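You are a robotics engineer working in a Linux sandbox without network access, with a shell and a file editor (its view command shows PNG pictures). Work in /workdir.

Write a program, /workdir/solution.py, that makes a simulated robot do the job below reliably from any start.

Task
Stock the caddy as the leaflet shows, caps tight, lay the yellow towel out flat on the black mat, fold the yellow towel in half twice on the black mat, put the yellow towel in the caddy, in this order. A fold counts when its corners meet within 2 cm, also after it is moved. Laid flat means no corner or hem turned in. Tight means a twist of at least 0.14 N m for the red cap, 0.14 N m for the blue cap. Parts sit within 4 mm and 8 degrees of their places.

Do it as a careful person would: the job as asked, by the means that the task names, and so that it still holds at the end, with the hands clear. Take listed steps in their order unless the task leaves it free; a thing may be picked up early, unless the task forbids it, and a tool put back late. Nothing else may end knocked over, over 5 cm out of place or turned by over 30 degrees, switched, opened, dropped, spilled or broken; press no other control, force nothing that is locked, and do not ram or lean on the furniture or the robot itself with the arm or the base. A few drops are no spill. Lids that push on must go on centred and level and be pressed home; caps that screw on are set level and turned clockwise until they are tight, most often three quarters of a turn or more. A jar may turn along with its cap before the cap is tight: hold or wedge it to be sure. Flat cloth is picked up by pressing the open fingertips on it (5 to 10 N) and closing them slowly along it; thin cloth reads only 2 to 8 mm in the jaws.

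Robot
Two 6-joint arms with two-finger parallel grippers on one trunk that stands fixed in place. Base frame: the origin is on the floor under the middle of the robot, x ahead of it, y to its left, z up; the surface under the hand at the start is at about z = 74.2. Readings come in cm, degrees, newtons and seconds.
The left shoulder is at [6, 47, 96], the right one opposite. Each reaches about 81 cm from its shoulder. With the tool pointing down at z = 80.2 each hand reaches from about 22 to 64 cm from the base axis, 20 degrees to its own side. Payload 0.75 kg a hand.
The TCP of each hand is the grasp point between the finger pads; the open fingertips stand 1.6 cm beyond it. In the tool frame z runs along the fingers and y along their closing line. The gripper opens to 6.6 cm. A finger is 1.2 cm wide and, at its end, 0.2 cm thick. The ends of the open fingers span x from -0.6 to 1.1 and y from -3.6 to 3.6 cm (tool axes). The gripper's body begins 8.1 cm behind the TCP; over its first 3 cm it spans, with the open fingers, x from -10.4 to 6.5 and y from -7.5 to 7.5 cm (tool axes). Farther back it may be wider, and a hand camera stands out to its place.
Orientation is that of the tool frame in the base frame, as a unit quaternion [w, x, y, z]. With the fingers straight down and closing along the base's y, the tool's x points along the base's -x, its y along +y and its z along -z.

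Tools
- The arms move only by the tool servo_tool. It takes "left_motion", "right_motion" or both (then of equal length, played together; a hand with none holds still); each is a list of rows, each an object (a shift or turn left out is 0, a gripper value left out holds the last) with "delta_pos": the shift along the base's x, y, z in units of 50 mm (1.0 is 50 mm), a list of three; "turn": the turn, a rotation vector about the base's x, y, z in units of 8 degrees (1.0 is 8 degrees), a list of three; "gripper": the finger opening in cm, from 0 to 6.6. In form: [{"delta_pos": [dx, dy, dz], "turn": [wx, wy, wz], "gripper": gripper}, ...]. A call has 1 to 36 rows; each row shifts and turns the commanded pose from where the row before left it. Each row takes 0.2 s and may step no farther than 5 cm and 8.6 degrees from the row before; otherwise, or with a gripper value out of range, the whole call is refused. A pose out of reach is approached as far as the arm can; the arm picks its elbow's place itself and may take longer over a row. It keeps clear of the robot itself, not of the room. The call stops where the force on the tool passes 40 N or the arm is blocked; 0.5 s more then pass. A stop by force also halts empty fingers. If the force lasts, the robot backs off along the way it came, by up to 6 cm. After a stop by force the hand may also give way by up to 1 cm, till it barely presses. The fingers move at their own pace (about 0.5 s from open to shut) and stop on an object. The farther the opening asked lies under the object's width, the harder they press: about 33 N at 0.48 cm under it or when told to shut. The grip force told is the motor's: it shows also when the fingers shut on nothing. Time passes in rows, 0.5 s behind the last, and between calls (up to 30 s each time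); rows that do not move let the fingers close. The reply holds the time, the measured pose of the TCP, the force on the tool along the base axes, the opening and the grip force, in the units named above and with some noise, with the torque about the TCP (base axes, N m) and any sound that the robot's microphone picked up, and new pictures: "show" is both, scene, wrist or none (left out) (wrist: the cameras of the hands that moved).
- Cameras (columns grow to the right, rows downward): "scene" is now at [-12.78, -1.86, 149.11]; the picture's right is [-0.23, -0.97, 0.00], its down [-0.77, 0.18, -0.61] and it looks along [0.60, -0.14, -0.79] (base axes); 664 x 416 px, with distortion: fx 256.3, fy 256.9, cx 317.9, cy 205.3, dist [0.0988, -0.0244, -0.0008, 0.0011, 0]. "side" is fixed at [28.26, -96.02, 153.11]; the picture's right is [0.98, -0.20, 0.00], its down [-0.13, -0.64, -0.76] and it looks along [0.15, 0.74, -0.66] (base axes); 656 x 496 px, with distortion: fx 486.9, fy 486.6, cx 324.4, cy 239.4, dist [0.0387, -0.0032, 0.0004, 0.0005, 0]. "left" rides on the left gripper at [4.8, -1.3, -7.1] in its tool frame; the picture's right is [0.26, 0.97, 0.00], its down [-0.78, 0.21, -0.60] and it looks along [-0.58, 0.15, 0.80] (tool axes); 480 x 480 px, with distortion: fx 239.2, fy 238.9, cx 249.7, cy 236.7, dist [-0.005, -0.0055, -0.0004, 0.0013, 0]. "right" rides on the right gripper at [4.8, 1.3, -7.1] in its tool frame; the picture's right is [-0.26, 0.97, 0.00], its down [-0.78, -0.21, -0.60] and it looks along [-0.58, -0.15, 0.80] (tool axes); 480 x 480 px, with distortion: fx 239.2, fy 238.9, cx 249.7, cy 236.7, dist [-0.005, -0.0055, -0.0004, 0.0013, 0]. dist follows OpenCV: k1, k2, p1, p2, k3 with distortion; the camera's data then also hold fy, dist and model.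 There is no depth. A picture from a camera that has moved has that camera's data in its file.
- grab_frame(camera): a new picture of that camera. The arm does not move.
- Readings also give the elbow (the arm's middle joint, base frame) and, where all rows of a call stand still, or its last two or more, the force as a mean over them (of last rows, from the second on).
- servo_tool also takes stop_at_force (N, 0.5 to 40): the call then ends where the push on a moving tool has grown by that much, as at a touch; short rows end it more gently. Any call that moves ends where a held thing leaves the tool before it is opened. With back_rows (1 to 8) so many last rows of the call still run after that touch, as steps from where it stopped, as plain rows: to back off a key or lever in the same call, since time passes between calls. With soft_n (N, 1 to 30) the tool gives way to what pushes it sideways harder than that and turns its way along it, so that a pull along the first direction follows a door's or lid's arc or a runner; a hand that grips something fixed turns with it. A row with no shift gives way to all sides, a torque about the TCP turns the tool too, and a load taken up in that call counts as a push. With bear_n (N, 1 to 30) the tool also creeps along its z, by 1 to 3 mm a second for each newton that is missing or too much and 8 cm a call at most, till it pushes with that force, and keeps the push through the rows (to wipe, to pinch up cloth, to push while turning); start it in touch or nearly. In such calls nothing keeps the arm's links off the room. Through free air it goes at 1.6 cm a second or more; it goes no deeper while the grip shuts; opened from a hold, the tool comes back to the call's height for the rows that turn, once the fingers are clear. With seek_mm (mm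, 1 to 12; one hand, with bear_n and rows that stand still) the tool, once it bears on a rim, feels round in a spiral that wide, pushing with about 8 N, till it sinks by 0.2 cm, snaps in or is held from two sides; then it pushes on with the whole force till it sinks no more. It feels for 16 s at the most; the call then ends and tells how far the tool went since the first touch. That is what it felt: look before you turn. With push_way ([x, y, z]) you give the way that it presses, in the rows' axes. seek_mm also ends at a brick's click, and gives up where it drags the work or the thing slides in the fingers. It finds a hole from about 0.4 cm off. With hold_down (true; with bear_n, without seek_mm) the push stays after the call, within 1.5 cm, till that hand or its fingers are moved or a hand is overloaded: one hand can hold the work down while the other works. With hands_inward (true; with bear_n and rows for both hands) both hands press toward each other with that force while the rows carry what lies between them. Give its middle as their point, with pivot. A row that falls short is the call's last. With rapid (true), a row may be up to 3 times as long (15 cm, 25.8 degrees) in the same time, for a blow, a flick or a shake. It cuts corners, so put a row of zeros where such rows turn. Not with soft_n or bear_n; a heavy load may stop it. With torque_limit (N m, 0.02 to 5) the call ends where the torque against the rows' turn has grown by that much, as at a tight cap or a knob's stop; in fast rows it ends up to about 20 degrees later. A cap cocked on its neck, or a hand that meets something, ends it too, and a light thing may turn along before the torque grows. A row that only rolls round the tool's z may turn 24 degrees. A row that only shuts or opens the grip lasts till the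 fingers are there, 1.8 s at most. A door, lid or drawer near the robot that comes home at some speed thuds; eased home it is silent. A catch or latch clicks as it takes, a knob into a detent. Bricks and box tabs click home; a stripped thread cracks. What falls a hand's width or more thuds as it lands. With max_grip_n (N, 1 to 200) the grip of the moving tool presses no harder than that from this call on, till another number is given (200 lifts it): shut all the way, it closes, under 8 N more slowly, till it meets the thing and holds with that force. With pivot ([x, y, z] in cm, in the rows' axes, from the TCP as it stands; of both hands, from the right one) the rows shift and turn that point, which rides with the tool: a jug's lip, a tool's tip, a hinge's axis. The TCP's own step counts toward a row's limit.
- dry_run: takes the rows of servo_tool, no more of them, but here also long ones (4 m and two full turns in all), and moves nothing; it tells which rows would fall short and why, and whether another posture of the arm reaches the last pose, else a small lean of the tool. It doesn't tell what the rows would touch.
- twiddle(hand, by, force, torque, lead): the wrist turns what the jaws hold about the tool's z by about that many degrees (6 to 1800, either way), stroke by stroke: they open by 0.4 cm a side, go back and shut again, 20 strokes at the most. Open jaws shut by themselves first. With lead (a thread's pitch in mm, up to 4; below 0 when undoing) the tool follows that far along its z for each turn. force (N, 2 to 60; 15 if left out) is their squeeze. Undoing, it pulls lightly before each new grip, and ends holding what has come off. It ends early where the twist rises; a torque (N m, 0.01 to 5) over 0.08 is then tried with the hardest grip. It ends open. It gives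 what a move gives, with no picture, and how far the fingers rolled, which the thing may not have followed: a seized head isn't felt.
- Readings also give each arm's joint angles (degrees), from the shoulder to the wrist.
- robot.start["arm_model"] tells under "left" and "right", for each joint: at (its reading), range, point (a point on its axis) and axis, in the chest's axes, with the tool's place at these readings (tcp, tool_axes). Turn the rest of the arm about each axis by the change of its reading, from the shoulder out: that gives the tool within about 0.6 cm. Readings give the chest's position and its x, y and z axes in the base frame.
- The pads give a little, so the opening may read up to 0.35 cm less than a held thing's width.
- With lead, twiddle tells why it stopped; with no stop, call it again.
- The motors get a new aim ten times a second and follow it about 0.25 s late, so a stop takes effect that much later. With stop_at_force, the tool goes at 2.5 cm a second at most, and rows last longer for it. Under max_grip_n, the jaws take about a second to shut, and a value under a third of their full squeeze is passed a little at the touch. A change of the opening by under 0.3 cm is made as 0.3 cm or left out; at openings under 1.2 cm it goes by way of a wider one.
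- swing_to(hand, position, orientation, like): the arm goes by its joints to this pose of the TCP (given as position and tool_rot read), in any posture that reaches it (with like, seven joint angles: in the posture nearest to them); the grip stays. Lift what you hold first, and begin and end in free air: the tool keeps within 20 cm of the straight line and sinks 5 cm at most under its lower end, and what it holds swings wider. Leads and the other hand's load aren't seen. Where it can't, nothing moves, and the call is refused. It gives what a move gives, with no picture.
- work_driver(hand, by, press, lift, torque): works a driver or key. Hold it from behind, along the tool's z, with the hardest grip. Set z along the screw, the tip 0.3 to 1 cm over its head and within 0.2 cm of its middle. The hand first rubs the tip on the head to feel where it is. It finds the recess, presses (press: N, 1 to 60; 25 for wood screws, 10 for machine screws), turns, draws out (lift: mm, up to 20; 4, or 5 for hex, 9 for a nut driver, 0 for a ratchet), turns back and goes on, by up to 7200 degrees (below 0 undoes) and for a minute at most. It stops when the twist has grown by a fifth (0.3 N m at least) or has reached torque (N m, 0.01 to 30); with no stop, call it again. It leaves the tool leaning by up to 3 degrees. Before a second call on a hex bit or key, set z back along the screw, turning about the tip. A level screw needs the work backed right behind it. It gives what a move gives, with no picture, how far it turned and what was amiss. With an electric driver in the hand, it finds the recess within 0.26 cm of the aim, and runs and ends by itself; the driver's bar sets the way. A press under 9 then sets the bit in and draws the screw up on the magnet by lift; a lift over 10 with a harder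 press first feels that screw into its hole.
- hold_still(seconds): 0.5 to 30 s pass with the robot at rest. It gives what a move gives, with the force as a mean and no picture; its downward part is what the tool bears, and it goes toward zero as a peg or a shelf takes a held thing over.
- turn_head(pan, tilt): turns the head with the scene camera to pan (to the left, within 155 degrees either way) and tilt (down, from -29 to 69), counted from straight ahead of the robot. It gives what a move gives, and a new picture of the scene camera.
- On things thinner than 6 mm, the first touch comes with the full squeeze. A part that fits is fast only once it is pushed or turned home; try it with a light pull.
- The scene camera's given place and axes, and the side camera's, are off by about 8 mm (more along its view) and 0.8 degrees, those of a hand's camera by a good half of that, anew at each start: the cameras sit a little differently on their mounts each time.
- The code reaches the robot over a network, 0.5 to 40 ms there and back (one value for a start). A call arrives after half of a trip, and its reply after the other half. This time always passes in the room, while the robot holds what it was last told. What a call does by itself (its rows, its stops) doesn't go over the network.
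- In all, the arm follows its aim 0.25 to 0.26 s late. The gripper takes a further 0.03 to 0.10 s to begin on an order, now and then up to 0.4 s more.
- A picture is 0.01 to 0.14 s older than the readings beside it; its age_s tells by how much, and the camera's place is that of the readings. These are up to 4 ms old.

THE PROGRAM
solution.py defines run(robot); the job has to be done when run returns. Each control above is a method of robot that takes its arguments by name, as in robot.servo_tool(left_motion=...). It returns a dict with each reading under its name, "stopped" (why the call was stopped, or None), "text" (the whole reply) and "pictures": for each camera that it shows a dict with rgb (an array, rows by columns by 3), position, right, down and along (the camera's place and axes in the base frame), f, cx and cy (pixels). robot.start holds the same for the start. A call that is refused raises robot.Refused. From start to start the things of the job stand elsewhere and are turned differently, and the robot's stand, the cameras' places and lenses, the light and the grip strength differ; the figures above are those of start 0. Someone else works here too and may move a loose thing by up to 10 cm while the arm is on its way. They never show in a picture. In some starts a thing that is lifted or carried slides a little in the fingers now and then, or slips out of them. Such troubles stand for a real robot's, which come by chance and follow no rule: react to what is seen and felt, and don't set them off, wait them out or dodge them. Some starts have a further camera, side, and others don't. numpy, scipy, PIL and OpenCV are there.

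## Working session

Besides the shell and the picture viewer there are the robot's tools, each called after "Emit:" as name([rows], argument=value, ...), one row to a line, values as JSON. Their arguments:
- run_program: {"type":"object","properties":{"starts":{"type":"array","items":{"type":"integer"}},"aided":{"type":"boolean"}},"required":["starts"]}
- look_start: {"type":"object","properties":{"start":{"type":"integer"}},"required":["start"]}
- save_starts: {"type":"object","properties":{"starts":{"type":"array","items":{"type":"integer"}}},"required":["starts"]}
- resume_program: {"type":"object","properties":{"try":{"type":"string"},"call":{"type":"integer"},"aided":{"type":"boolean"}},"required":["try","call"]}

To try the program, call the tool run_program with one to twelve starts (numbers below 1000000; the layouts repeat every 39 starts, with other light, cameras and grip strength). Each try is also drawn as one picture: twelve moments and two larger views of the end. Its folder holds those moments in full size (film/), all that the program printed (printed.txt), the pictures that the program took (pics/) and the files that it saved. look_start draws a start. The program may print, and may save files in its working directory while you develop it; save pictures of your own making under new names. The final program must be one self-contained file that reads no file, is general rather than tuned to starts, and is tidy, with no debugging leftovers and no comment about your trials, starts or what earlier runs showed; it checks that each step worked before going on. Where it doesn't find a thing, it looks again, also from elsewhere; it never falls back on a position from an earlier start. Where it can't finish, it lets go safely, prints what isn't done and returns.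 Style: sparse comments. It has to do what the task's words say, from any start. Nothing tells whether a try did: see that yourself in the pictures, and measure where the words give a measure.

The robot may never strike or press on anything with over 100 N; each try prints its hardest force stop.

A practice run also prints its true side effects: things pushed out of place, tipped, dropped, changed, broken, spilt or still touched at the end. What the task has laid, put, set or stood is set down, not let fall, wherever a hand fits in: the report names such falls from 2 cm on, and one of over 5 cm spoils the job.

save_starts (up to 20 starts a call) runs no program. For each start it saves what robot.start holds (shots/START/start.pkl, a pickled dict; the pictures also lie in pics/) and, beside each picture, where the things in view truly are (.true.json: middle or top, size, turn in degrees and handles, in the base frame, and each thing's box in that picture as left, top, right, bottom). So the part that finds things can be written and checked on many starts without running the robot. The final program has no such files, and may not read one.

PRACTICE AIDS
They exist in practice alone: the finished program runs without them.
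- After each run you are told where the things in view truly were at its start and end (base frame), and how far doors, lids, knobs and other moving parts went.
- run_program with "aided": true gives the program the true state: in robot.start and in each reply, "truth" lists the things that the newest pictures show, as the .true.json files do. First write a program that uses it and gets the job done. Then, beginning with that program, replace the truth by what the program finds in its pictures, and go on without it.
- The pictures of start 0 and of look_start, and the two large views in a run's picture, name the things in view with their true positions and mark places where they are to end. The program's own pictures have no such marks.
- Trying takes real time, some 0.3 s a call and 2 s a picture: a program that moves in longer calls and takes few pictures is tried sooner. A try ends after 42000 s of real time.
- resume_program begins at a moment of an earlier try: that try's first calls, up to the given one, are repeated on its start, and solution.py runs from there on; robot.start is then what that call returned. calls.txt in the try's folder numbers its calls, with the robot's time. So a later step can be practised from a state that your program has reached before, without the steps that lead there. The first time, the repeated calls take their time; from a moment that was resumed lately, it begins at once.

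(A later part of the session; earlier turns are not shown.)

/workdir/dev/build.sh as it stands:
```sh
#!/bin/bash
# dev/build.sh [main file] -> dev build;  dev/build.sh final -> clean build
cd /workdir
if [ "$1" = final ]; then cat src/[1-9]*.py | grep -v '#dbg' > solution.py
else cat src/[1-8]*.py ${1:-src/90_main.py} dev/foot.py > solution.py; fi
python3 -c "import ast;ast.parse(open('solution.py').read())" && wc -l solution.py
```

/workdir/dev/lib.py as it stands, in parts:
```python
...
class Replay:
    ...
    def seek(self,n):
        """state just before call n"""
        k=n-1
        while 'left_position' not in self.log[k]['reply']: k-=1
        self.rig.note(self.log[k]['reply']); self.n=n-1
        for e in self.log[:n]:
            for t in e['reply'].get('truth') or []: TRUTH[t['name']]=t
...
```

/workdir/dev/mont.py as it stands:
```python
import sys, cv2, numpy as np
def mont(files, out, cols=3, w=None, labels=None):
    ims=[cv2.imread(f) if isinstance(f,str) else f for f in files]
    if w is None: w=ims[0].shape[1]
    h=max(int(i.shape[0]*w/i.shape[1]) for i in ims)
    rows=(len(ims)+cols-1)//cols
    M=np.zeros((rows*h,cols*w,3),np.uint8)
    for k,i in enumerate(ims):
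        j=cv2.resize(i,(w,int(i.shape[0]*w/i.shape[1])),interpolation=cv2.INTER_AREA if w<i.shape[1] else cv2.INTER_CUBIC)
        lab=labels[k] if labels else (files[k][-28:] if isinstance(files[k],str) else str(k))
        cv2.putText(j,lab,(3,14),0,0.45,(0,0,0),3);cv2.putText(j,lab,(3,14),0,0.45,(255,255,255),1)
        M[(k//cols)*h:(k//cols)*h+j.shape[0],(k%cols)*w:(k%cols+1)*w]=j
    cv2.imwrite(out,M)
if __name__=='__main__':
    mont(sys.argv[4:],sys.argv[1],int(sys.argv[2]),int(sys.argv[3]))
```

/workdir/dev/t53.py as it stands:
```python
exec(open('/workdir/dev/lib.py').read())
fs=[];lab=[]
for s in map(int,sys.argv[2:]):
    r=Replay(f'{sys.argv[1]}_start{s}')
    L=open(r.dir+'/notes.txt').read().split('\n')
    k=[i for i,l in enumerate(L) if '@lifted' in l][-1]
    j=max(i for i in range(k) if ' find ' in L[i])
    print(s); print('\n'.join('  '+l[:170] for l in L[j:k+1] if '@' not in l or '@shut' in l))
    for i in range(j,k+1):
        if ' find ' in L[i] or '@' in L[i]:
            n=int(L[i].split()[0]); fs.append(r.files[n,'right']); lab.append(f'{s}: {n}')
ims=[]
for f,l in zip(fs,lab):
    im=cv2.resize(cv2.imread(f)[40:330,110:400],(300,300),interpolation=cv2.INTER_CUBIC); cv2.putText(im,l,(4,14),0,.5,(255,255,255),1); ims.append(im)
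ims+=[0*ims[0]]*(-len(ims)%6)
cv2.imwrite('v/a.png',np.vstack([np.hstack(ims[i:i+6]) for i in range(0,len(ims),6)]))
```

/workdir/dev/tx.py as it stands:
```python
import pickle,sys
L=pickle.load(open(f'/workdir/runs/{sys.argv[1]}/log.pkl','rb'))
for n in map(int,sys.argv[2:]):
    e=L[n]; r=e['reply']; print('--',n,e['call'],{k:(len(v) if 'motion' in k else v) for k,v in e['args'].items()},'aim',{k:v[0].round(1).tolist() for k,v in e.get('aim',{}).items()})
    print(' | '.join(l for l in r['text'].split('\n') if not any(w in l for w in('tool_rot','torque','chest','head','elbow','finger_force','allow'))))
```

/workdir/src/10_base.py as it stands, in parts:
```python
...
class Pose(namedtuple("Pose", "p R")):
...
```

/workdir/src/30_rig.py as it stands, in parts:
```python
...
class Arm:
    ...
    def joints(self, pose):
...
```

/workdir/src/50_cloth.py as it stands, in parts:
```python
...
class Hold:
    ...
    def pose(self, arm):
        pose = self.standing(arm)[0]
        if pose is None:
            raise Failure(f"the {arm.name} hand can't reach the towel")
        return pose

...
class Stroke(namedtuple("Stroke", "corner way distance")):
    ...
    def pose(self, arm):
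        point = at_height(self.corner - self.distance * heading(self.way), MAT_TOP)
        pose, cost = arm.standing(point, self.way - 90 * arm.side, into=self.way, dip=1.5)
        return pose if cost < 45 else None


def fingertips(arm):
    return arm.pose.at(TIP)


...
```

```bash
cd /workdir && grep -n "def fold_again" -A62 dev/cloth_v10.py; cat dev/trace.py; cat dev/res.sh; cat dev/e18.py
```

```text
554:    def fold_again(self, corners, ahead):
555-        """Takes the near end of the strip over onto the far one. The hands work close together, so they lean apart."""
556-        rig, (left, right) = self.rig, self.rig.arms
557-        along, across = heading(ahead), heading(ahead + 90)
558-        holds = {right: Tuck(corners[0], ahead + 45, "square", 2.4, WIDE_OPEN) if OPT["tuck"] else Hold(corners[0], ahead + 45, "square", ahead, 3.3, 2.6 * across, ahead + 90, 2),
559-                 left: Hold(corners[3], ahead - 45, "tip", ahead, 2.4, -1.0 * across, ahead - 90, 2, 33)}
560-        self.pinch({right: holds[right]})
561-        self.lead({right: [(at_height(self.held[right][0], CLOTH + 4), None)]})
562-        snap(self.rig, right, "lifted")  #dbg
563-        self.slants[right] = 34 * across
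564-        self.lead({right: [(at_height(self.held[right][0], CLOTH + 3), ahead + 90)]})
565-        rig.steer({right: self.holding(right, *self.held[right])})
566-        snap(self.rig, right, "leant")  #dbg
567-        self.pinch({left: holds[left]})
568-        self.slants[left] = -self.slants[right]
569-        apart = max((holds[left].point + holds[left].grip - self.held[right][0]) @ across - 1, 10.0)
570-        draw = (max(self.near + 5, 33) - np.mean(corners, 0)[0]) * along
571-        mark, spine = Hold(corners[1] + draw, ahead + 135, "square"), np.mean(corners, 0) + draw
572-        start = at_height(self.held[right][0] + ((spine - self.held[right][0]) @ along) * along, CLOTH)
573-
574-        def over(point):
575-            return {left: [(point + apart * across, ahead - 90)], right: [(point, ahead + 90)]}
576-
577-        for by, height in ((-10.5, 10.5), (-5, 12), (1, 12), (TOWEL / 2 - 6.5, 5.5)):
578-            self.lead(over(start + by * along + height * UP), 2.0)
579-            if height < 11: snap(self.rig, None, "over")  #dbg
580-        mark.find(rig.look(right))
581-        grip = holds[right].grip
582-        inset = (grip @ heading(ahead + 45)) * heading(mark.way) if OPT["tuck"] else 0.65 * grip @ across * across - 2.9 * along
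583-        note("end", mark.point, grip, inset, apart)  #dbg
584-        self.lead(over(mark.point + inset + 3.5 * UP), 1.5)
585-        self.release(left, rise=1.6, lift=5.0)
586-        self.guide({left: fingertips(left) + vec(0, 10, 4)})
587-        rig.park(left)
588-        self.slants = {}
589-        if OPT["tuck"]:
590-            self.lead({right: [(mark.point + inset + heading(mark.way) + 4 * UP, mark.way)]}, 1.5)
591-            snap(self.rig, right, "turned")  #dbg
592-            mark.find(rig.look(right), 2.0)
593-            self.crimp(right, mark.point + inset)
594-        else:
595-            self.lead({right: [(mark.point + inset + 3 * UP, ahead + 90)]}, 1.5)
596-            self.release(right, at={right: mark.point + inset}, rise=1.3, lift=5.0)
597-            self.iron({right: Stroke(mark.point + 0.8 * across, ahead - 20, 4.6)})
598-
599-    def crimp(self, arm, end):
600-        """Lets the held corners down onto the other two, and pinches all four together."""
601-        rig, turn = self.rig, self.held[arm][1]
602-        goal = {arm: self.holding(arm, at_height(end, MAT_TOP + 1.8), turn)}
603-        rig.descend(goal, 0.8, 0.0)
604-        rig.settle(goal, 0.3, 2)
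605-        snap(rig, arm, "down")  #dbg
606-        rig.jaws([arm], WIDE_OPEN)
607-        snap(rig, arm, "opened")  #dbg
608-        rig.descend(goal, -1.3)
609-        rig.press([arm], 7, 4)
610-        self.gather([arm])
611-        snap(rig, arm, "crimped")  #dbg
612-        note("crimp", arm.width, fingertips(arm) - end)  #dbg
613-        self.held[arm] = fingertips(arm), turn
614-        self.release(arm, rise=0.5)
615-
616-    def stow(self, corners, ahead, bay):
import sys,re,json
# usage: trace.py run_start from to
for a in sys.argv[1:]:
    run,lo,hi=a.split(':'); print('==',run)
    last=None
    for l in open(f'/workdir/runs/{run}/notes.txt'):
        w=l.split()
        if not w[0].isdigit() or not int(lo)<=int(w[0])<=int(hi): continue
        if w[1][0]=='@':
            c=eval(l[l.rindex('own ')+4:]) or []
            print(w[0],w[1].ljust(9),(w[2] if w[2] in('left','right') else '').ljust(5),'  '.join('%5.1f %5.1f %4.1f'%(p[0],p[1],p[2]-74.2) for p in c))
        elif w[1] in('find','grip','end','ends','open','FAIL','RESYNC','folded'): print(l.strip()[:130])
#!/bin/bash
# dev/res.sh CALRUN exp.py : dev build for resume_program; exp.py defines go(rig, mat, folder)
cd /workdir
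python3 - "$1" <<'PY' > /tmp/res_head.py
import sys,pickle,os
exec(open('/workdir/dev/lib.py').read())
import io,contextlib
with contextlib.redirect_stdout(io.StringIO()): r=Replay(sys.argv[1])
d=pickle.load(open(r.dir+'/cal.pkl','rb'))
print('CAL_RUN=%r'%sys.argv[1])
print('CAL=%r'%pickle.dumps(d,0))
print('''
def run(robot):
    d=pickle.loads(CAL); rig=Rig(robot); mat=Pose(*d['mat']); rig.scene_error,rig.scene_cast=d['scene']
    for a in rig.arms: a.offsets,m,a.cast=d[a.name]; a.mount=Pose(*m)
    pickle.dump(d,open('cal.pkl','wb'))
    go(rig,mat,Folder(rig,mat))
''')
PY
cat /tmp/res_head.py $2 > /tmp/res_main.py
dev/build.sh /tmp/res_main.py
def go(rig, mat, folder):
    rig.park(*rig.arms)
    st = Stocker(rig, mat)
    st.parts[0].place, st.parts[0].done = st.wells["red"], True
    st.survey()
    part = st.parts[1]
    st.seat_bottle(part, st.fetch(part))
    print("\n".join(NOTES)[-1800:])
```

```bash
cd /workdir && for s in 23 25 28 29 30 31 8; do echo "== $s"; grep -n "tuck\|@turned\|@crimped" runs/038_start$s/notes.txt | cut -c1-60 | head -3; done; grep -c . runs/038_start*/notes.txt
```

```text
== 23
4:16 OPT {'rounds': 8, 'tries': 1, 'late': 800, 'iron1': 1, 
484:803 @turned right open 0.21 top 80.3 own [[47.4,-20.8,78
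488:813 @crimped right open 0.2 top 78.0 own [[48.3,-21.2,75
== 25
4:16 OPT {'rounds': 8, 'tries': 1, 'late': 800, 'iron1': 1, 
408:686 @turned right open 0.22 top 79.7 own [[50.0,-22.1,74
412:696 @crimped right open 0.18 top 78.9 own [[50.1,-22.0,7
== 28
4:16 OPT {'rounds': 8, 'tries': 1, 'late': 800, 'iron1': 0, 
271:487 @turned right open 0.22 top 79.9 own [[49.0,-24.2,75
275:497 @crimped right open 0.21 top 77.7 own [[50.5,-22.9,7
== 29
4:16 OPT {'rounds': 8, 'tries': 1, 'late': 800, 'iron1': 1, 
288:510 @turned right open 0.2 top 80.6 own [[47.4,-20.0,79.
292:520 @crimped right open 0.18 top 78.4 own [[48.1,-20.2,7
== 30
4:16 OPT {'rounds': 8, 'tries': 1, 'late': 800, 'iron1': 0, 
333:554 @turned right open 0.21 top 80.0 own [[47.8,-20.1,78
337:564 @crimped right open 0.19 top 79.1 own [[49.2,-20.5,7
== 31
4:16 OPT {'rounds': 8, 'tries': 1, 'late': 800, 'iron1': 1, 
== 8
4:16 OPT {'rounds': 8, 'tries': 1, 'late': 800, 'iron1': 1, 
489:805 @turned right open 0.21 top 81.3 own [[46.3,-25.8,74
493:815 @crimped right open 0.2 top 79.0 own [[46.3,-25.8,74
runs/038_start22/notes.txt:102
runs/038_start23/notes.txt:508
runs/038_start24/notes.txt:99
runs/038_start25/notes.txt:419
runs/038_start26/notes.txt:73
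runs/038_start27/notes.txt:101
runs/038_start28/notes.txt:295
runs/038_start29/notes.txt:312
runs/038_start30/notes.txt:357
runs/038_start31/notes.txt:383
runs/038_start8/notes.txt:513
runs/038_start9/notes.txt:92
```

```bash
cd /workdir && python3 dev/trace.py 038_start23:770:815 038_start25:655:700 038_start28:455:500 038_start29:478:522 038_start30:522:566 038_start8:772:817
```

```text
== 038_start23
770 @lifted   right  30.2 -18.6  4.0   30.1 -19.2  5.4   60.5 -19.7  1.3   61.0 -19.1  1.3
773 @leant    right  30.9 -18.7  3.0   31.2 -19.8  3.8   59.3 -20.1  1.3   59.8 -19.5  1.3
775 find tip [28.75 -6.45 74.40] [-1.00 -2.20 0.00] 3.09 95.32
782 @shut     left   30.8 -18.6  3.0   31.2 -19.7  3.9   59.2 -20.1  1.3   59.7 -19.5  1.3
783 grip [2.58 -1.13 0.00] 0.19 23.00
786 @over            23.0 -18.9 10.2   23.3 -20.0 11.1   47.9 -22.7  1.3   48.5 -22.2  1.3
791 @over            42.5 -18.4  5.0   42.8 -19.4  5.9   48.0 -22.7  1.3   48.5 -22.2  1.3
792 find square [49.31 -22.32 74.40] [-0.32 -3.73 0.00] 0.08 85.97
792 end [49.31 -22.32 74.40] [1.70 1.79 0.00] [-1.79 1.70 0.00] 10.00
796 @down     left   47.4 -21.7  3.2   47.7 -22.8  4.1   48.0 -22.8  1.3   48.5 -22.2  1.2
797 open [-0.03 -0.07 0.00]
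799 @freed    left   47.4 -21.7  3.2   47.7 -22.7  4.1   48.0 -22.7  1.3   48.5 -22.2  1.2
803 @turned   right  47.4 -20.8  3.9   47.9 -20.9  5.2   48.0 -22.7  1.3   48.5 -22.2  1.2
804 find square [49.08 -22.25 74.40] [-0.22 0.07 0.00] 1.28 82.41
807 @down     right  48.1 -21.2  2.3   48.5 -21.3  3.6   48.0 -22.7  1.3   48.5 -22.2  1.2
809 @opened   right  49.8 -19.7  2.0   49.5 -19.8  3.8   48.1 -22.7  1.4   48.6 -22.2  1.2
813 @crimped  right  48.3 -21.2  1.7   47.8 -20.8  2.9   47.5 -20.9  2.2   48.6 -22.2  1.1
815 @down     right  48.3 -21.2  1.7   47.8 -20.8  3.0   47.5 -20.9  2.2   48.6 -22.1  1.1
== 038_start25
656 @leant    right  62.5 -17.2  0.1   33.2 -20.2  3.2   33.0 -20.4  3.7   62.1 -17.7  0.1
658 find tip [29.70 -7.30 74.40] [-0.80 -2.30 0.00] 8.39 99.25
665 @shut     left   62.4 -17.3  0.1   33.0 -20.1  3.2   32.8 -20.4  3.7   62.0 -17.8  0.1
666 grip [2.60 -1.25 0.00] 0.15 33.10
669 @over            50.1 -22.1  0.1   23.5 -21.4 10.5   23.3 -21.6 11.1   49.6 -22.5  0.1
674 @over            50.0 -22.1  0.1   43.0 -19.1  5.4   42.7 -19.3  5.9   49.6 -22.6  0.1
675 find square [51.04 -22.38 74.40] [1.14 -4.18 0.00] 1.20 76.71
675 end [51.04 -22.38 74.40] [1.44 1.94 0.00] [-1.89 1.51 0.00] 10.00
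679 @down     left   50.0 -22.1  0.1   48.8 -21.8  3.3   48.6 -22.0  3.8   49.9 -22.6  0.1
680 open [-0.08 0.03 -0.34]
682 @freed    left   50.0 -22.1  0.1   48.9 -21.8  3.3   48.7 -22.0  3.8   49.9 -22.6  0.1
686 @turned   right  50.0 -22.1  0.1   48.8 -20.6  4.3   48.5 -20.7  4.9   49.9 -22.6  0.1
687 find square [50.78 -22.34 74.40] [-0.27 0.04 0.00] 3.99 94.85
690 @down     right  50.0 -22.1  0.1   49.6 -20.9  2.7   49.3 -21.0  3.2   49.9 -22.6  0.1
692 @opened   right  50.0 -22.1  0.1   51.3 -18.7  2.5   50.7 -19.2  3.7   50.0 -22.6  0.1
696 @crimped  right  50.1 -22.0  0.2   49.3 -20.1  1.1   47.8 -18.5  4.6   50.0 -21.7  2.1
698 @down     right  50.2 -22.0  0.4   49.3 -20.1  1.3   47.9 -18.5  4.8   50.1 -21.6  2.4
699 open [0.12 0.11 0.24]
== 038_start28
457 @leant    right  60.6 -20.8  1.6   31.7 -21.5  4.4   31.8 -20.9  4.6   60.9 -19.5  0.9
459 find tip [29.85 -6.25 74.40] [-0.90 -2.00 0.00] 9.77 99.16
466 @shut     left   60.6 -20.7  1.6   31.9 -21.4  4.6   32.0 -20.7  4.8   60.9 -19.5  0.9
467 grip [2.54 -1.15 0.00] 0.18 33.00
470 @over            48.8 -24.2  1.6   22.8 -21.5 11.5   23.0 -20.8 11.7   49.2 -23.0  0.8
475 @over            48.8 -24.2  1.6   42.2 -21.2  6.5   42.4 -20.6  6.6   49.2 -23.0  0.8
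476 find square [50.78 -22.76 74.40] [0.06 -3.74 0.00] -1.01 85.87
476 end [50.78 -22.76 74.40] [1.75 1.66 0.00] [-1.74 1.67 0.00] 10.26
480 @down     left   49.0 -24.3  1.6   47.7 -23.7  4.4   47.9 -23.1  4.6   49.4 -23.0  0.9
481 open [-0.17 0.02 0.13]
483 @freed    left   49.0 -24.2  1.6   47.7 -23.7  4.4   47.9 -23.1  4.6   49.4 -23.0  0.9
487 @turned   right  49.0 -24.2  1.6   47.4 -21.9  5.4   47.1 -21.3  5.2   49.4 -23.0  0.9
488 find square [50.74 -23.30 74.40] [-0.04 -0.54 0.00] 0.15 78.30
491 @down     right  49.2 -24.2  1.6   48.7 -22.8  4.3   48.4 -22.2  4.0   49.5 -23.0  0.9
493 @opened   right  49.8 -23.6  1.8   48.9 -20.4  4.5   50.9 -21.5  3.5   49.5 -23.2  0.9
497 @crimped  right  50.5 -22.9  1.3   47.0 -20.6  3.5   48.3 -22.1  2.7   49.7 -24.0  0.1
499 @down     right  50.3 -23.4  1.4   47.0 -20.7  3.7   48.4 -22.0  2.7   49.7 -24.0  0.1
500 open [-0.17 -0.20 -0.07]
== 038_start29
480 @leant    right  31.6 -19.5  3.1   59.4 -19.6  0.1   59.8 -19.7  0.7   31.6 -18.4  3.8
482 find tip [29.60 -6.05 74.40] [-1.40 -2.80 0.00] 10.11 99.44
489 @shut     left   31.5 -19.5  3.2   59.1 -19.1  0.1   59.5 -19.1  0.7   31.5 -18.4  3.8
490 grip [2.33 -0.97 0.00] 0.20 33.50
493 @over            23.1 -19.6 10.3   47.9 -21.3  0.1   48.4 -21.3  0.7   23.1 -18.5 10.9
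498 @over            42.6 -19.4  5.3   48.0 -21.3  0.1   48.7 -21.2  0.8   42.6 -18.2  6.2
499 find square [49.45 -21.24 74.40] [-0.93 -2.13 0.00] -0.80 99.34
499 end [49.45 -21.24 74.40] [1.71 1.72 0.00] [-1.69 1.73 0.00] 10.00
503 @down     left   46.7 -21.5  3.4   48.0 -21.3  0.1   48.7 -21.2  0.8   46.7 -20.3  4.3
504 open [0.10 -0.01 -0.00]
506 @freed    left   46.7 -21.5  3.4   48.0 -21.3  0.1   48.7 -21.2  0.8   46.8 -20.3  4.3
510 @turned   right  47.4 -20.0  4.8   48.0 -21.3  0.1   48.7 -21.2  0.8   46.3 -18.9  4.9
511 find square [49.11 -21.37 74.40] [-0.33 -0.14 0.00] -0.06 98.50
514 @down     right  48.1 -20.5  3.2   48.0 -21.3  0.1   48.7 -21.2  0.8   46.9 -19.3  3.2
516 @opened   right  49.8 -19.2  3.0   48.0 -21.3  0.1   48.9 -21.1  0.8   48.9 -17.7  4.0
520 @crimped  right  48.1 -20.2  1.6   48.0 -21.3  0.1   48.5 -21.1  1.4   46.9 -19.1  3.1
522 @down     right  48.1 -20.2  1.7   48.0 -21.3  0.1   48.5 -21.1  1.4   46.9 -19.1  3.1
== 038_start30
523 @shut     left   30.0 -18.8  2.3   59.3 -20.1  0.1   58.8 -20.3  0.7   29.9 -18.6  3.1
524 grip [2.43 -1.32 0.00] 0.00 24.40
526 find tip [28.05 -7.30 74.40] [-1.50 -0.80 0.00] 8.67 107.11
532 RESYNC left stopped in row 7 (left hand): the force on the tool passed its limit at 40 N (the readings are from after the stop
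533 @shut     left   29.9 -18.9  2.2   59.1 -20.0  0.1   58.7 -20.1  0.5   29.9 -18.7  3.0
534 grip [3.05 -1.09 0.00] 0.24 7.20
537 @over            23.0 -18.5 10.1   48.9 -21.8  0.1   48.4 -21.8  0.6   23.0 -18.4 10.9
542 @over            42.5 -19.0  5.0   48.9 -21.8  0.1   48.4 -21.8  0.6   42.5 -18.8  5.8
543 find square [49.28 -21.53 74.40] [-0.05 -2.76 0.00] 0.90 95.13
543 end [49.28 -21.53 74.40] [1.78 1.63 0.00] [-1.67 1.74 0.00] 10.00
547 @down     left   47.2 -21.1  3.0   48.9 -21.8  0.1   48.4 -21.8  0.6   47.2 -21.0  3.8
548 open [0.06 0.24 -0.04]
550 @freed    left   47.3 -21.1  3.0   48.9 -21.8  0.1   48.4 -21.8  0.6   47.2 -21.0  3.8
554 @turned   right  47.8 -20.1  4.2   48.9 -21.8  0.1   48.4 -21.8  0.6   47.4 -19.8  4.7
555 find square [49.12 -21.59 74.40] [-0.16 -0.06 0.00] 0.64 89.99
558 @down     right  48.7 -20.5  2.4   48.9 -21.8  0.1   48.4 -21.8  0.5   48.4 -20.2  2.9
560 @opened   right  50.3 -19.6  2.8   48.9 -21.8  0.1   48.5 -21.8  0.6   50.1 -17.9  4.2
564 @crimped  right  49.2 -20.5  1.4   48.9 -21.8  0.1   48.5 -20.0  2.1   47.9 -18.7  3.8
566 @down     right  49.0 -20.6  1.5   48.9 -21.8  0.1   48.4 -20.1  2.1   47.8 -18.8  3.9
== 038_start8
772 @lifted   right  59.2 -22.8  0.1   59.1 -21.4  1.7   30.2 -20.9  7.0   29.7 -21.8  5.3
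775 @leant    right  59.0 -22.9  0.1   58.2 -21.9  1.7   30.7 -23.2  5.6   31.0 -23.1  3.5
777 find tip [28.90 -9.70 74.40] [-1.10 -3.20 0.00] 3.97 116.09
784 @shut     left   58.9 -22.9  0.1   58.1 -21.9  1.6   30.7 -23.2  5.6   30.9 -23.2  3.6
785 grip [2.59 -1.32 0.00] 0.25 6.90
788 @over            46.3 -25.8  0.1   45.1 -25.1  1.6   21.4 -23.1 13.0   21.5 -23.1 11.0
793 @over            46.3 -25.8  0.1   45.0 -25.1  1.6   40.6 -22.5  7.9   40.8 -22.5  5.9
794 find square [48.69 -24.50 74.40] [-0.69 -4.00 0.00] 1.57 85.50
794 end [48.69 -24.50 74.40] [1.81 1.94 0.00] [-1.94 1.81 0.00] 10.00
798 @down     left   46.3 -25.8  0.1   45.2 -25.3  1.6   44.7 -25.6  5.9   44.9 -25.6  3.9
799 open [-0.45 -0.38 0.22]
801 @freed    left   46.3 -25.8  0.1   45.2 -25.3  1.5   44.8 -25.6  5.9   45.0 -25.6  3.9
805 @turned   right  46.3 -25.8  0.1   45.2 -25.3  1.6   44.8 -23.3  7.1   45.6 -23.9  5.4
806 find square [48.29 -24.89 74.40] [-0.39 -0.39 0.00] 1.95 91.21
809 @down     right  46.3 -25.8  0.1   45.3 -25.5  1.2   45.2 -24.2  5.2   46.1 -24.7  3.6
811 @opened   right  46.2 -25.8  0.1   45.3 -25.2  1.7   45.9 -22.5  5.6   46.0 -23.2  2.8
815 @crimped  right  46.3 -25.8  0.1   46.9 -23.4  1.2   44.6 -22.4  4.8   45.4 -22.5  2.3
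817 @down     right  46.2 -25.8  0.1   46.9 -23.4  1.2   44.7 -22.4  4.9   45.4 -22.5  2.3
```

```bash
cd /workdir && python3 dev/t53.py 041 7 9 22 24 27 32 33 34 35 36 37 38 | cut -c1-150
```

```text
7
  469 find square [30.75 -19.00 74.40] [-0.75 0.25 0.00] -0.62 92.80
  474 pressed [0.04 0.00 -0.29] [31.87 -16.39 74.49]
  475 sweep 0.22 anchor slid [0.01 0.62 -0.05] 
  476 @shut right open 0.49 top 75.8 own [[63.3,-17.8,75.3],[32.9,-16.6,74.3],[32.8,-17.4,74.3],[63.0,-17.9,74.7]]
  477 grip [3.22 2.65 0.00] 0.19 23.90
  478 led [33.37 -16.26 77.98] 0.19
9
  564 find square [32.28 -22.29 74.40] [-0.47 0.46 0.00] 0.30 95.04
  569 pressed [0.01 0.01 -0.35] [33.21 -19.61 74.55]
  570 sweep 0.18 anchor slid [0.31 0.05 0.12] 
  571 @shut right open 0.48 top 76.7 own [[64.2,-18.6,74.3],[63.5,-17.8,74.6],[36.2,-21.7,74.4],[35.6,-21.6,74.3]]
  572 grip [3.02 2.88 0.00] 0.18 22.90
  573 led [34.82 -20.01 78.08] 0.18
22
  691 find square [33.33 -18.97 74.40] [-0.42 0.28 0.00] -0.41 89.90
  696 pressed [0.02 -0.11 -0.62] [34.28 -16.15 74.82]
  697 sweep 0.51 anchor slid [0.03 0.44 -0.10] 
  698 @shut right open 0.48 top 76.1 own [[34.8,-18.2,75.5],[35.6,-18.5,74.3],[66.0,-14.6,74.3],[65.3,-16.0,74.3]]
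  699 grip [3.05 3.00 0.00] 0.19 23.80
  700 led [35.43 -16.07 78.09] 0.19
24
  481 find square [30.24 -20.75 74.40] [-0.01 0.00 0.00] 0.91 96.63
  486 pressed [0.22 0.18 -0.26] [31.13 -18.31 74.46]
  487 sweep 0.70 anchor slid [0.18 0.31 -0.11] 
  488 @shut right open 0.49 top 75.8 own [[61.9,-20.4,74.8],[31.5,-20.3,74.5],[31.6,-20.8,74.3],[62.5,-20.0,74.4]]
  489 grip [2.99 2.51 0.00] 0.24 21.10
  490 led [32.94 -18.70 77.98] 0.24
27
  471 find square [28.72 -18.58 74.40] [-0.28 0.17 0.00] -1.04 91.49
  476 pressed [0.00 -0.01 -0.37] [29.99 -15.99 74.57]
  477 sweep 0.24 anchor slid [0.46 0.28 0.01] 
  478 @shut right open 0.48 top 76.3 own [[61.1,-20.2,74.7],[61.6,-19.8,74.3],[31.6,-17.5,74.3],[32.3,-18.0,75.4]]
  479 grip [3.37 2.53 0.00] 0.24 32.50
  480 led [32.28 -16.63 77.91] 0.24
32
  488 find square [31.86 -19.11 74.40] [-0.64 0.14 0.00] -0.13 94.85
  493 pressed [-0.07 -0.18 -0.34] [32.93 -16.25 74.54]
  494 sweep 0.18 anchor slid [0.24 0.28 0.35] 
  495 @shut right open 0.49 top 76.9 own [[63.3,-16.3,74.3],[33.9,-19.0,74.3],[35.0,-18.4,75.7],[63.0,-16.9,74.9]]
  496 grip [3.17 3.03 0.00] 0.18 31.00
  497 led [34.47 -16.58 77.82] 0.18
33
  663 find square [30.45 -20.26 74.40] [-0.30 -0.01 0.00] -1.79 93.17
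  668 pressed [-0.01 -0.04 -0.30] [31.58 -17.58 74.50]
  669 sweep 0.74 anchor slid [0.03 0.53 -0.03] 
  670 @shut right open 0.49 top 76.9 own [[62.2,-19.5,75.0],[32.3,-19.7,75.2],[32.3,-20.3,74.9],[62.1,-19.8,75.0]]
  671 grip [3.23 2.75 0.00] 0.25 24.20
  672 led [32.79 -17.66 77.82] 0.25
34
  667 find square [30.22 -24.98 74.40] [-0.53 0.27 0.00] 2.22 94.57
  672 pressed [-0.05 -0.16 -0.33] [31.05 -22.07 74.53]
  673 sweep 0.23 anchor slid [0.11 0.36 -0.06] 
  674 @shut right open 0.49 top 76.8 own [[62.0,-19.7,74.3],[32.8,-22.5,75.0],[33.5,-23.8,76.8],[61.3,-20.7,75.0]]
  675 grip [2.90 3.23 0.00] 0.23 28.30
  676 led [32.66 -21.88 77.96] 0.21
35
  470 find square [29.27 -18.62 74.40] [-0.23 -0.37 0.00] -0.42 85.69
  475 pressed [-0.06 -0.12 -0.35] [30.57 -15.89 74.55]
  476 sweep 0.36 anchor slid [0.13 0.32 0.04] 
  477 @shut right open 0.49 top 76.1 own [[31.0,-18.9,74.3],[60.7,-19.5,74.3],[60.7,-19.6,75.2],[31.3,-17.8,74.4]]
  478 grip [3.40 2.70 0.00] 0.18 33.00
  479 led [32.25 -16.34 77.84] 0.18
36
  546 find square [30.35 -19.35 74.40] [0.10 -1.10 0.00] 1.84 81.66
  551 pressed [-0.10 0.03 -0.36] [31.65 -16.79 74.56]
  552 sweep 0.23 anchor slid [0.56 0.57 0.34] 
  553 @shut right open 0.48 top 76.6 own [[33.3,-18.1,75.3],[62.3,-19.4,74.3],[62.1,-19.2,74.7],[33.6,-17.9,75.1]]
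  554 grip [3.40 2.56 0.00] 0.23 26.20
  555 led [33.76 -16.83 77.66] 0.23
37
  540 find square [30.15 -18.65 74.40] [-0.85 0.35 0.00] -0.54 94.39
  545 pressed [0.08 -0.02 -0.56] [31.22 -16.01 74.76]
  546 sweep 0.23 anchor slid [-0.08 0.59 -0.05] 
  547 @shut right open 0.47 top 76.3 own [[32.9,-18.7,75.8],[32.3,-17.5,75.2],[61.8,-18.7,74.5],[61.7,-18.6,75.1]]
  548 grip [3.17 2.67 0.00] 0.23 33.30
  549 led [32.71 -16.27 77.75] 0.23
38
  543 find square [28.28 -19.63 74.40] [-0.47 -0.13 0.00] -0.35 89.05
  548 pressed [-0.01 0.11 -0.12] [29.54 -17.18 74.32]
  549 sweep 1.71 anchor slid [-2.05 0.01 -0.01] 
  550 @shut right open 0.51 top 76.3 own [[59.2,-22.6,74.3],[61.2,-20.1,74.3],[29.1,-19.4,74.3],[29.0,-18.8,75.5]]
  551 grip [3.36 2.40 0.00] 0.34 28.00
  552 led [28.66 -17.96 79.70] 0.32
```

View /workdir/v/a.png

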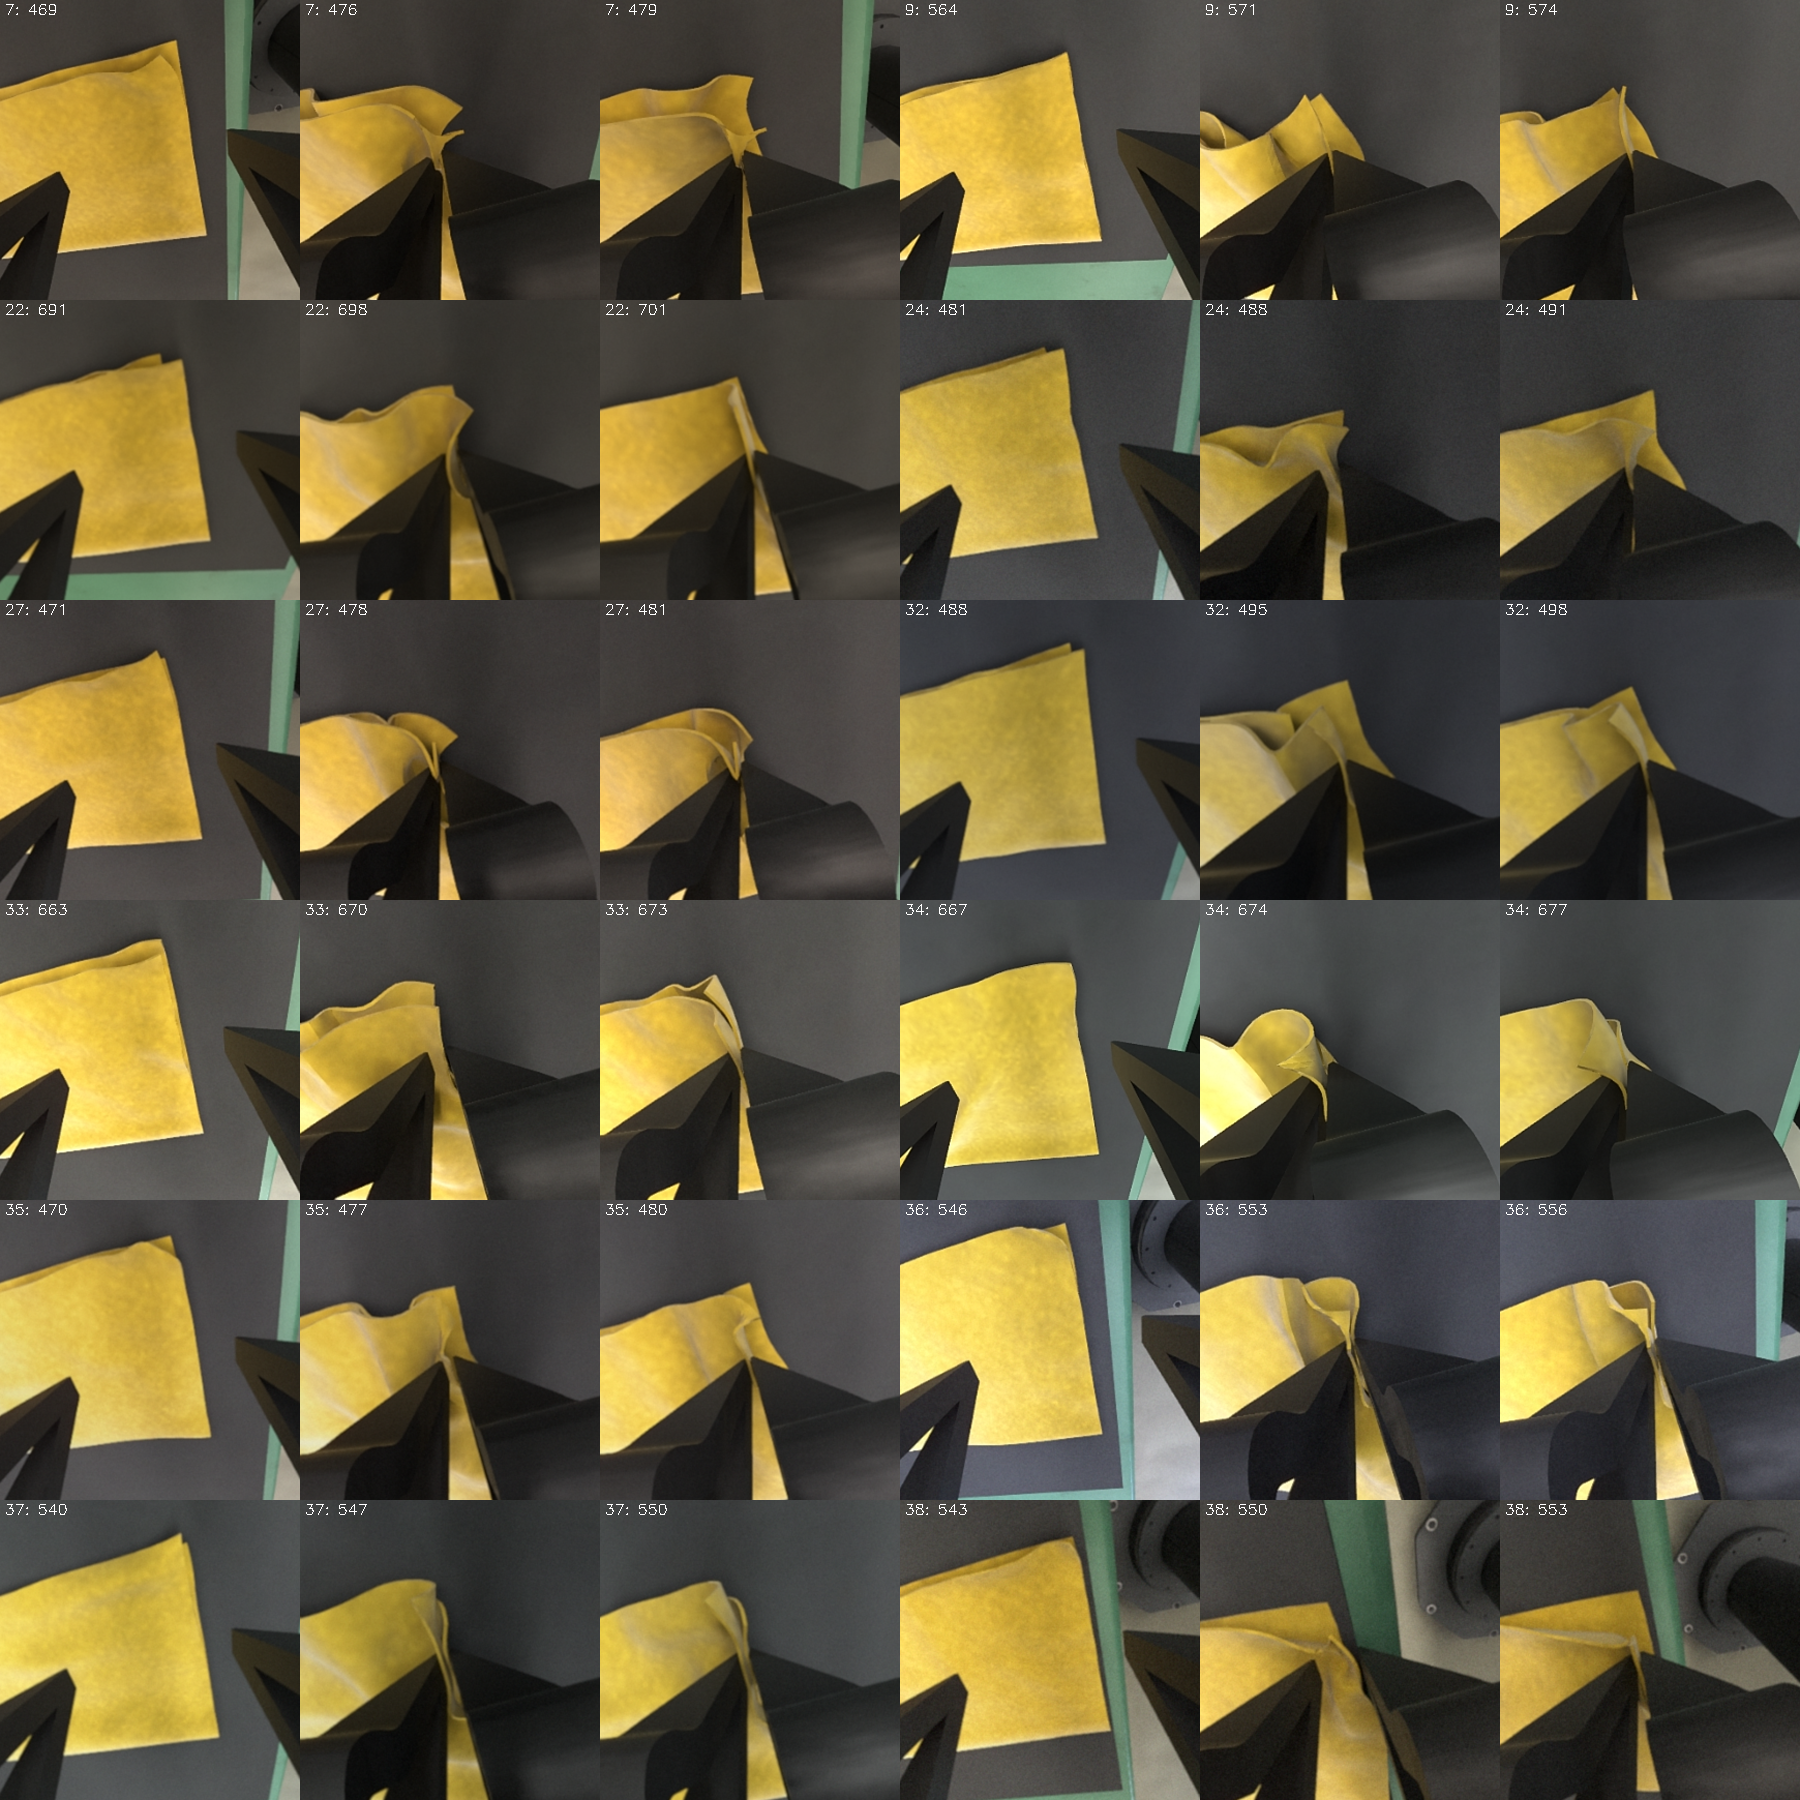

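```bash
cd /workdir && cat > dev/t56.py <<'E'
exec(open('/workdir/dev/lib.py').read())
for s in map(int,sys.argv[2:]):
    r=Replay(f'{sys.argv[1]}_start{s}')
    L=open(r.dir+'/notes.txt').read().split('\n')
    k=[i for i,l in enumerate(L) if '@lifted' in l][-1]
    j=max(i for i in range(k) if ' pressed ' in L[i]); n=int(L[j].split()[0])
    out=[]
    for m in (n-1,n,n+1):
        r.seek(m+1); a=r.rig.right; aim=Pose(*r.log[m]['aim']['right']); rep=r.log[m]['reply']
        out.append('tilt %.1f (aim-read %.1f) z %.2f F %s T %s w %.2f t %.1f'%(math.degrees(a.pose.R[2,1]),math.degrees(aim.R[2,1]-a.read.R[2,1]),fingertips(a)[2],np.round(rep['right_ft_force']),np.round(rep['right_torque'],2),a.width,rep['clock']))
    print(s, np.round(a.joints(a.read))); print('   '+'\n   '.join(out))
E
python3 dev/t56.py 041 7 9 22 24 27 32 33 34 35 36 37 38; python3 dev/tx.py 041_start38 549 | cut -c1-600
```

```text
7 [ 52.  28. 115. -12.  23. -28.]
   tilt -6.1 (aim-read -0.7) z 74.63 F [-2. -3.  3.] T [-0.23  0.11  0.02] w 4.19 t 615.0
   tilt -6.1 (aim-read -0.6) z 74.49 F [-6. -6. 12.] T [-0.05  0.24  0.12] w 4.26 t 616.4
   tilt -12.1 (aim-read -0.6) z 74.45 F [-8. -4. 11.] T [-0.27  0.23 -0.13] w 0.22 t 618.3
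9 [ 46.  26. 119.  -8.  20. -42.]
   tilt -6.0 (aim-read -1.1) z 74.55 F [-4. -7.  6.] T [-0.13  0.27 -0.02] w 4.21 t 720.7
   tilt -6.1 (aim-read -1.0) z 74.55 F [ -7. -10.  12.] T [-0.03  0.17 -0.03] w 4.28 t 722.1
   tilt -12.4 (aim-read -0.6) z 74.67 F [-8. -7. 13.] T [-0.04  0.    0.07] w 0.18 t 724.0
22 [ 48.  30. 111.  -5.  27. -47.]
   tilt -6.4 (aim-read -0.5) z 74.82 F [ 2.  2. 12.] T [-0.35  0.54  0.01] w 4.24 t 885.6
   tilt -6.5 (aim-read -0.3) z 74.82 F [ 1.  1. 11.] T [-0.32  0.52  0.  ] w 4.21 t 886.9
   tilt -11.2 (aim-read -1.0) z 74.72 F [-10.  -8.  14.] T [-0.03 -0.01 -0.08] w 0.51 t 888.8
24 [ 51.  26. 120. -16.  24. -30.]
   tilt -5.7 (aim-read -0.6) z 74.51 F [-1. -2.  4.] T [-0.18  0.18 -0.06] w 4.20 t 624.6
   tilt -5.9 (aim-read -0.4) z 74.46 F [-4. -4. 11.] T [0.   0.23 0.08] w 4.28 t 625.9
   tilt -11.4 (aim-read -0.8) z 74.35 F [-13. -10.  17.] T [ 0.11 -0.02 -0.04] w 0.70 t 627.8
27 [ 54.  27. 118. -18.  22. -21.]
   tilt -6.3 (aim-read -0.5) z 74.72 F [-1. -1.  4.] T [-0.15  0.15 -0.08] w 4.18 t 599.1
   tilt -6.2 (aim-read -0.6) z 74.57 F [-3. -4. 11.] T [0.   0.22 0.12] w 4.20 t 600.4
   tilt -12.4 (aim-read -0.4) z 74.59 F [-6. -5.  9.] T [ 0.12 -0.09  0.03] w 0.24 t 602.3
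32 [ 50.  28. 114. -11.  27. -42.]
   tilt -6.2 (aim-read -1.0) z 74.71 F [-5. -5.  4.] T [-0.16  0.19 -0.04] w 4.20 t 652.6
   tilt -6.4 (aim-read -0.8) z 74.54 F [ -9. -11.  16.] T [-0.01  0.26  0.02] w 4.27 t 653.9
   tilt -12.1 (aim-read -0.5) z 74.88 F [-6. -5. 12.] T [-0.27  0.17 -0.13] w 0.18 t 655.8
33 [ 50.  27. 118. -11.  24. -33.]
   tilt -6.0 (aim-read -0.8) z 74.58 F [-0.  1.  4.] T [-0.19  0.22 -0.04] w 4.16 t 854.0
   tilt -6.1 (aim-read -0.6) z 74.50 F [-3. -3. 13.] T [0.   0.29 0.07] w 4.23 t 855.3
   tilt -11.5 (aim-read -0.8) z 74.46 F [-12.  -9.  17.] T [ 0.06 -0.07 -0.11] w 0.74 t 857.2
34 [ 45.  23. 127.  -9.  17. -51.]
   tilt -5.7 (aim-read -1.2) z 74.69 F [-4. -3.  4.] T [-0.15  0.18 -0.03] w 4.16 t 835.6
   tilt -6.0 (aim-read -1.0) z 74.53 F [-5. -5. 16.] T [-0.12  0.39  0.02] w 4.26 t 837.0
   tilt -12.1 (aim-read -0.8) z 74.46 F [-12.  -8.  18.] T [-0.01 -0.04 -0.06] w 0.23 t 838.9
35 [ 53.  27. 118. -14.  24. -24.]
   tilt -6.4 (aim-read -0.5) z 74.67 F [-4. -5.  3.] T [-0.17  0.14 -0.04] w 4.18 t 626.2
   tilt -6.5 (aim-read -0.4) z 74.55 F [-4. -6. 11.] T [0.   0.23 0.12] w 4.25 t 627.5
   tilt -11.8 (aim-read -0.6) z 74.59 F [-9. -8. 17.] T [-0.24  0.01 -0.12] w 0.36 t 629.5
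36 [ 51.  27. 116. -14.  25. -29.]
   tilt -5.9 (aim-read -0.6) z 74.61 F [-1. -0.  4.] T [-0.18  0.16 -0.07] w 4.16 t 701.1
   tilt -6.1 (aim-read -0.4) z 74.56 F [-3. -3. 12.] T [-0.01  0.26  0.11] w 4.21 t 702.4
   tilt -12.2 (aim-read -0.1) z 74.90 F [-5. -1. 12.] T [-0.3   0.12 -0.08] w 0.23 t 704.3
37 [ 50.  28. 116.  -9.  26. -31.]
   tilt -6.0 (aim-read -0.7) z 74.77 F [ -8. -10.  13.] T [-0.11  0.18  0.15] w 4.25 t 687.0
   tilt -5.9 (aim-read -0.8) z 74.76 F [-8. -9. 10.] T [0.02 0.06 0.05] w 4.23 t 688.3
   tilt -11.8 (aim-read -0.6) z 74.72 F [-12.  -9.  21.] T [-0.3   0.15 -0.08] w 0.23 t 690.2
38 [ 56.  25. 122. -13.  23. -26.]
   tilt -5.7 (aim-read -0.7) z 74.53 F [-5. -5.  4.] T [-0.25  0.14  0.05] w 4.20 t 713.4
   tilt -5.7 (aim-read -0.7) z 74.32 F [-7. -9. 16.] T [-0.11  0.22  0.07] w 4.26 t 714.7
   tilt -9.9 (aim-read -3.1) z 74.31 F [-25. -12.   7.] T [-0.24 -0.12 -0.2 ] w 1.71 t 716.6
-- 549 servo_tool {'right_motion': 7, 'bear_n': 6, 'push_way': [0, 0, -1], 'max_grip_n': 200} aim {'left': [22.6, 54.8, 105.8], 'right': [32.3, -16.0, 76.1]}
clock: 716.6 | left_position: [22.69, 54.74, 105.74] | left_ft_force: [-0.5, -0.4, -0.7] | left_grip_width: 2.2 | left_joint angles: [-22.6, -35.8, 0.0, 122.3, -2.1, 90.3, -6.6] | right_position: [28.73, -16.24, 76.01] | right_ft_force: [-24.7, -11.6, 7.3] | right_grip_width: 1.71 | right_joint angles: [56.2, 25.1, 0.0, 121.7, -13.1, 23.2, -26.1]
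```

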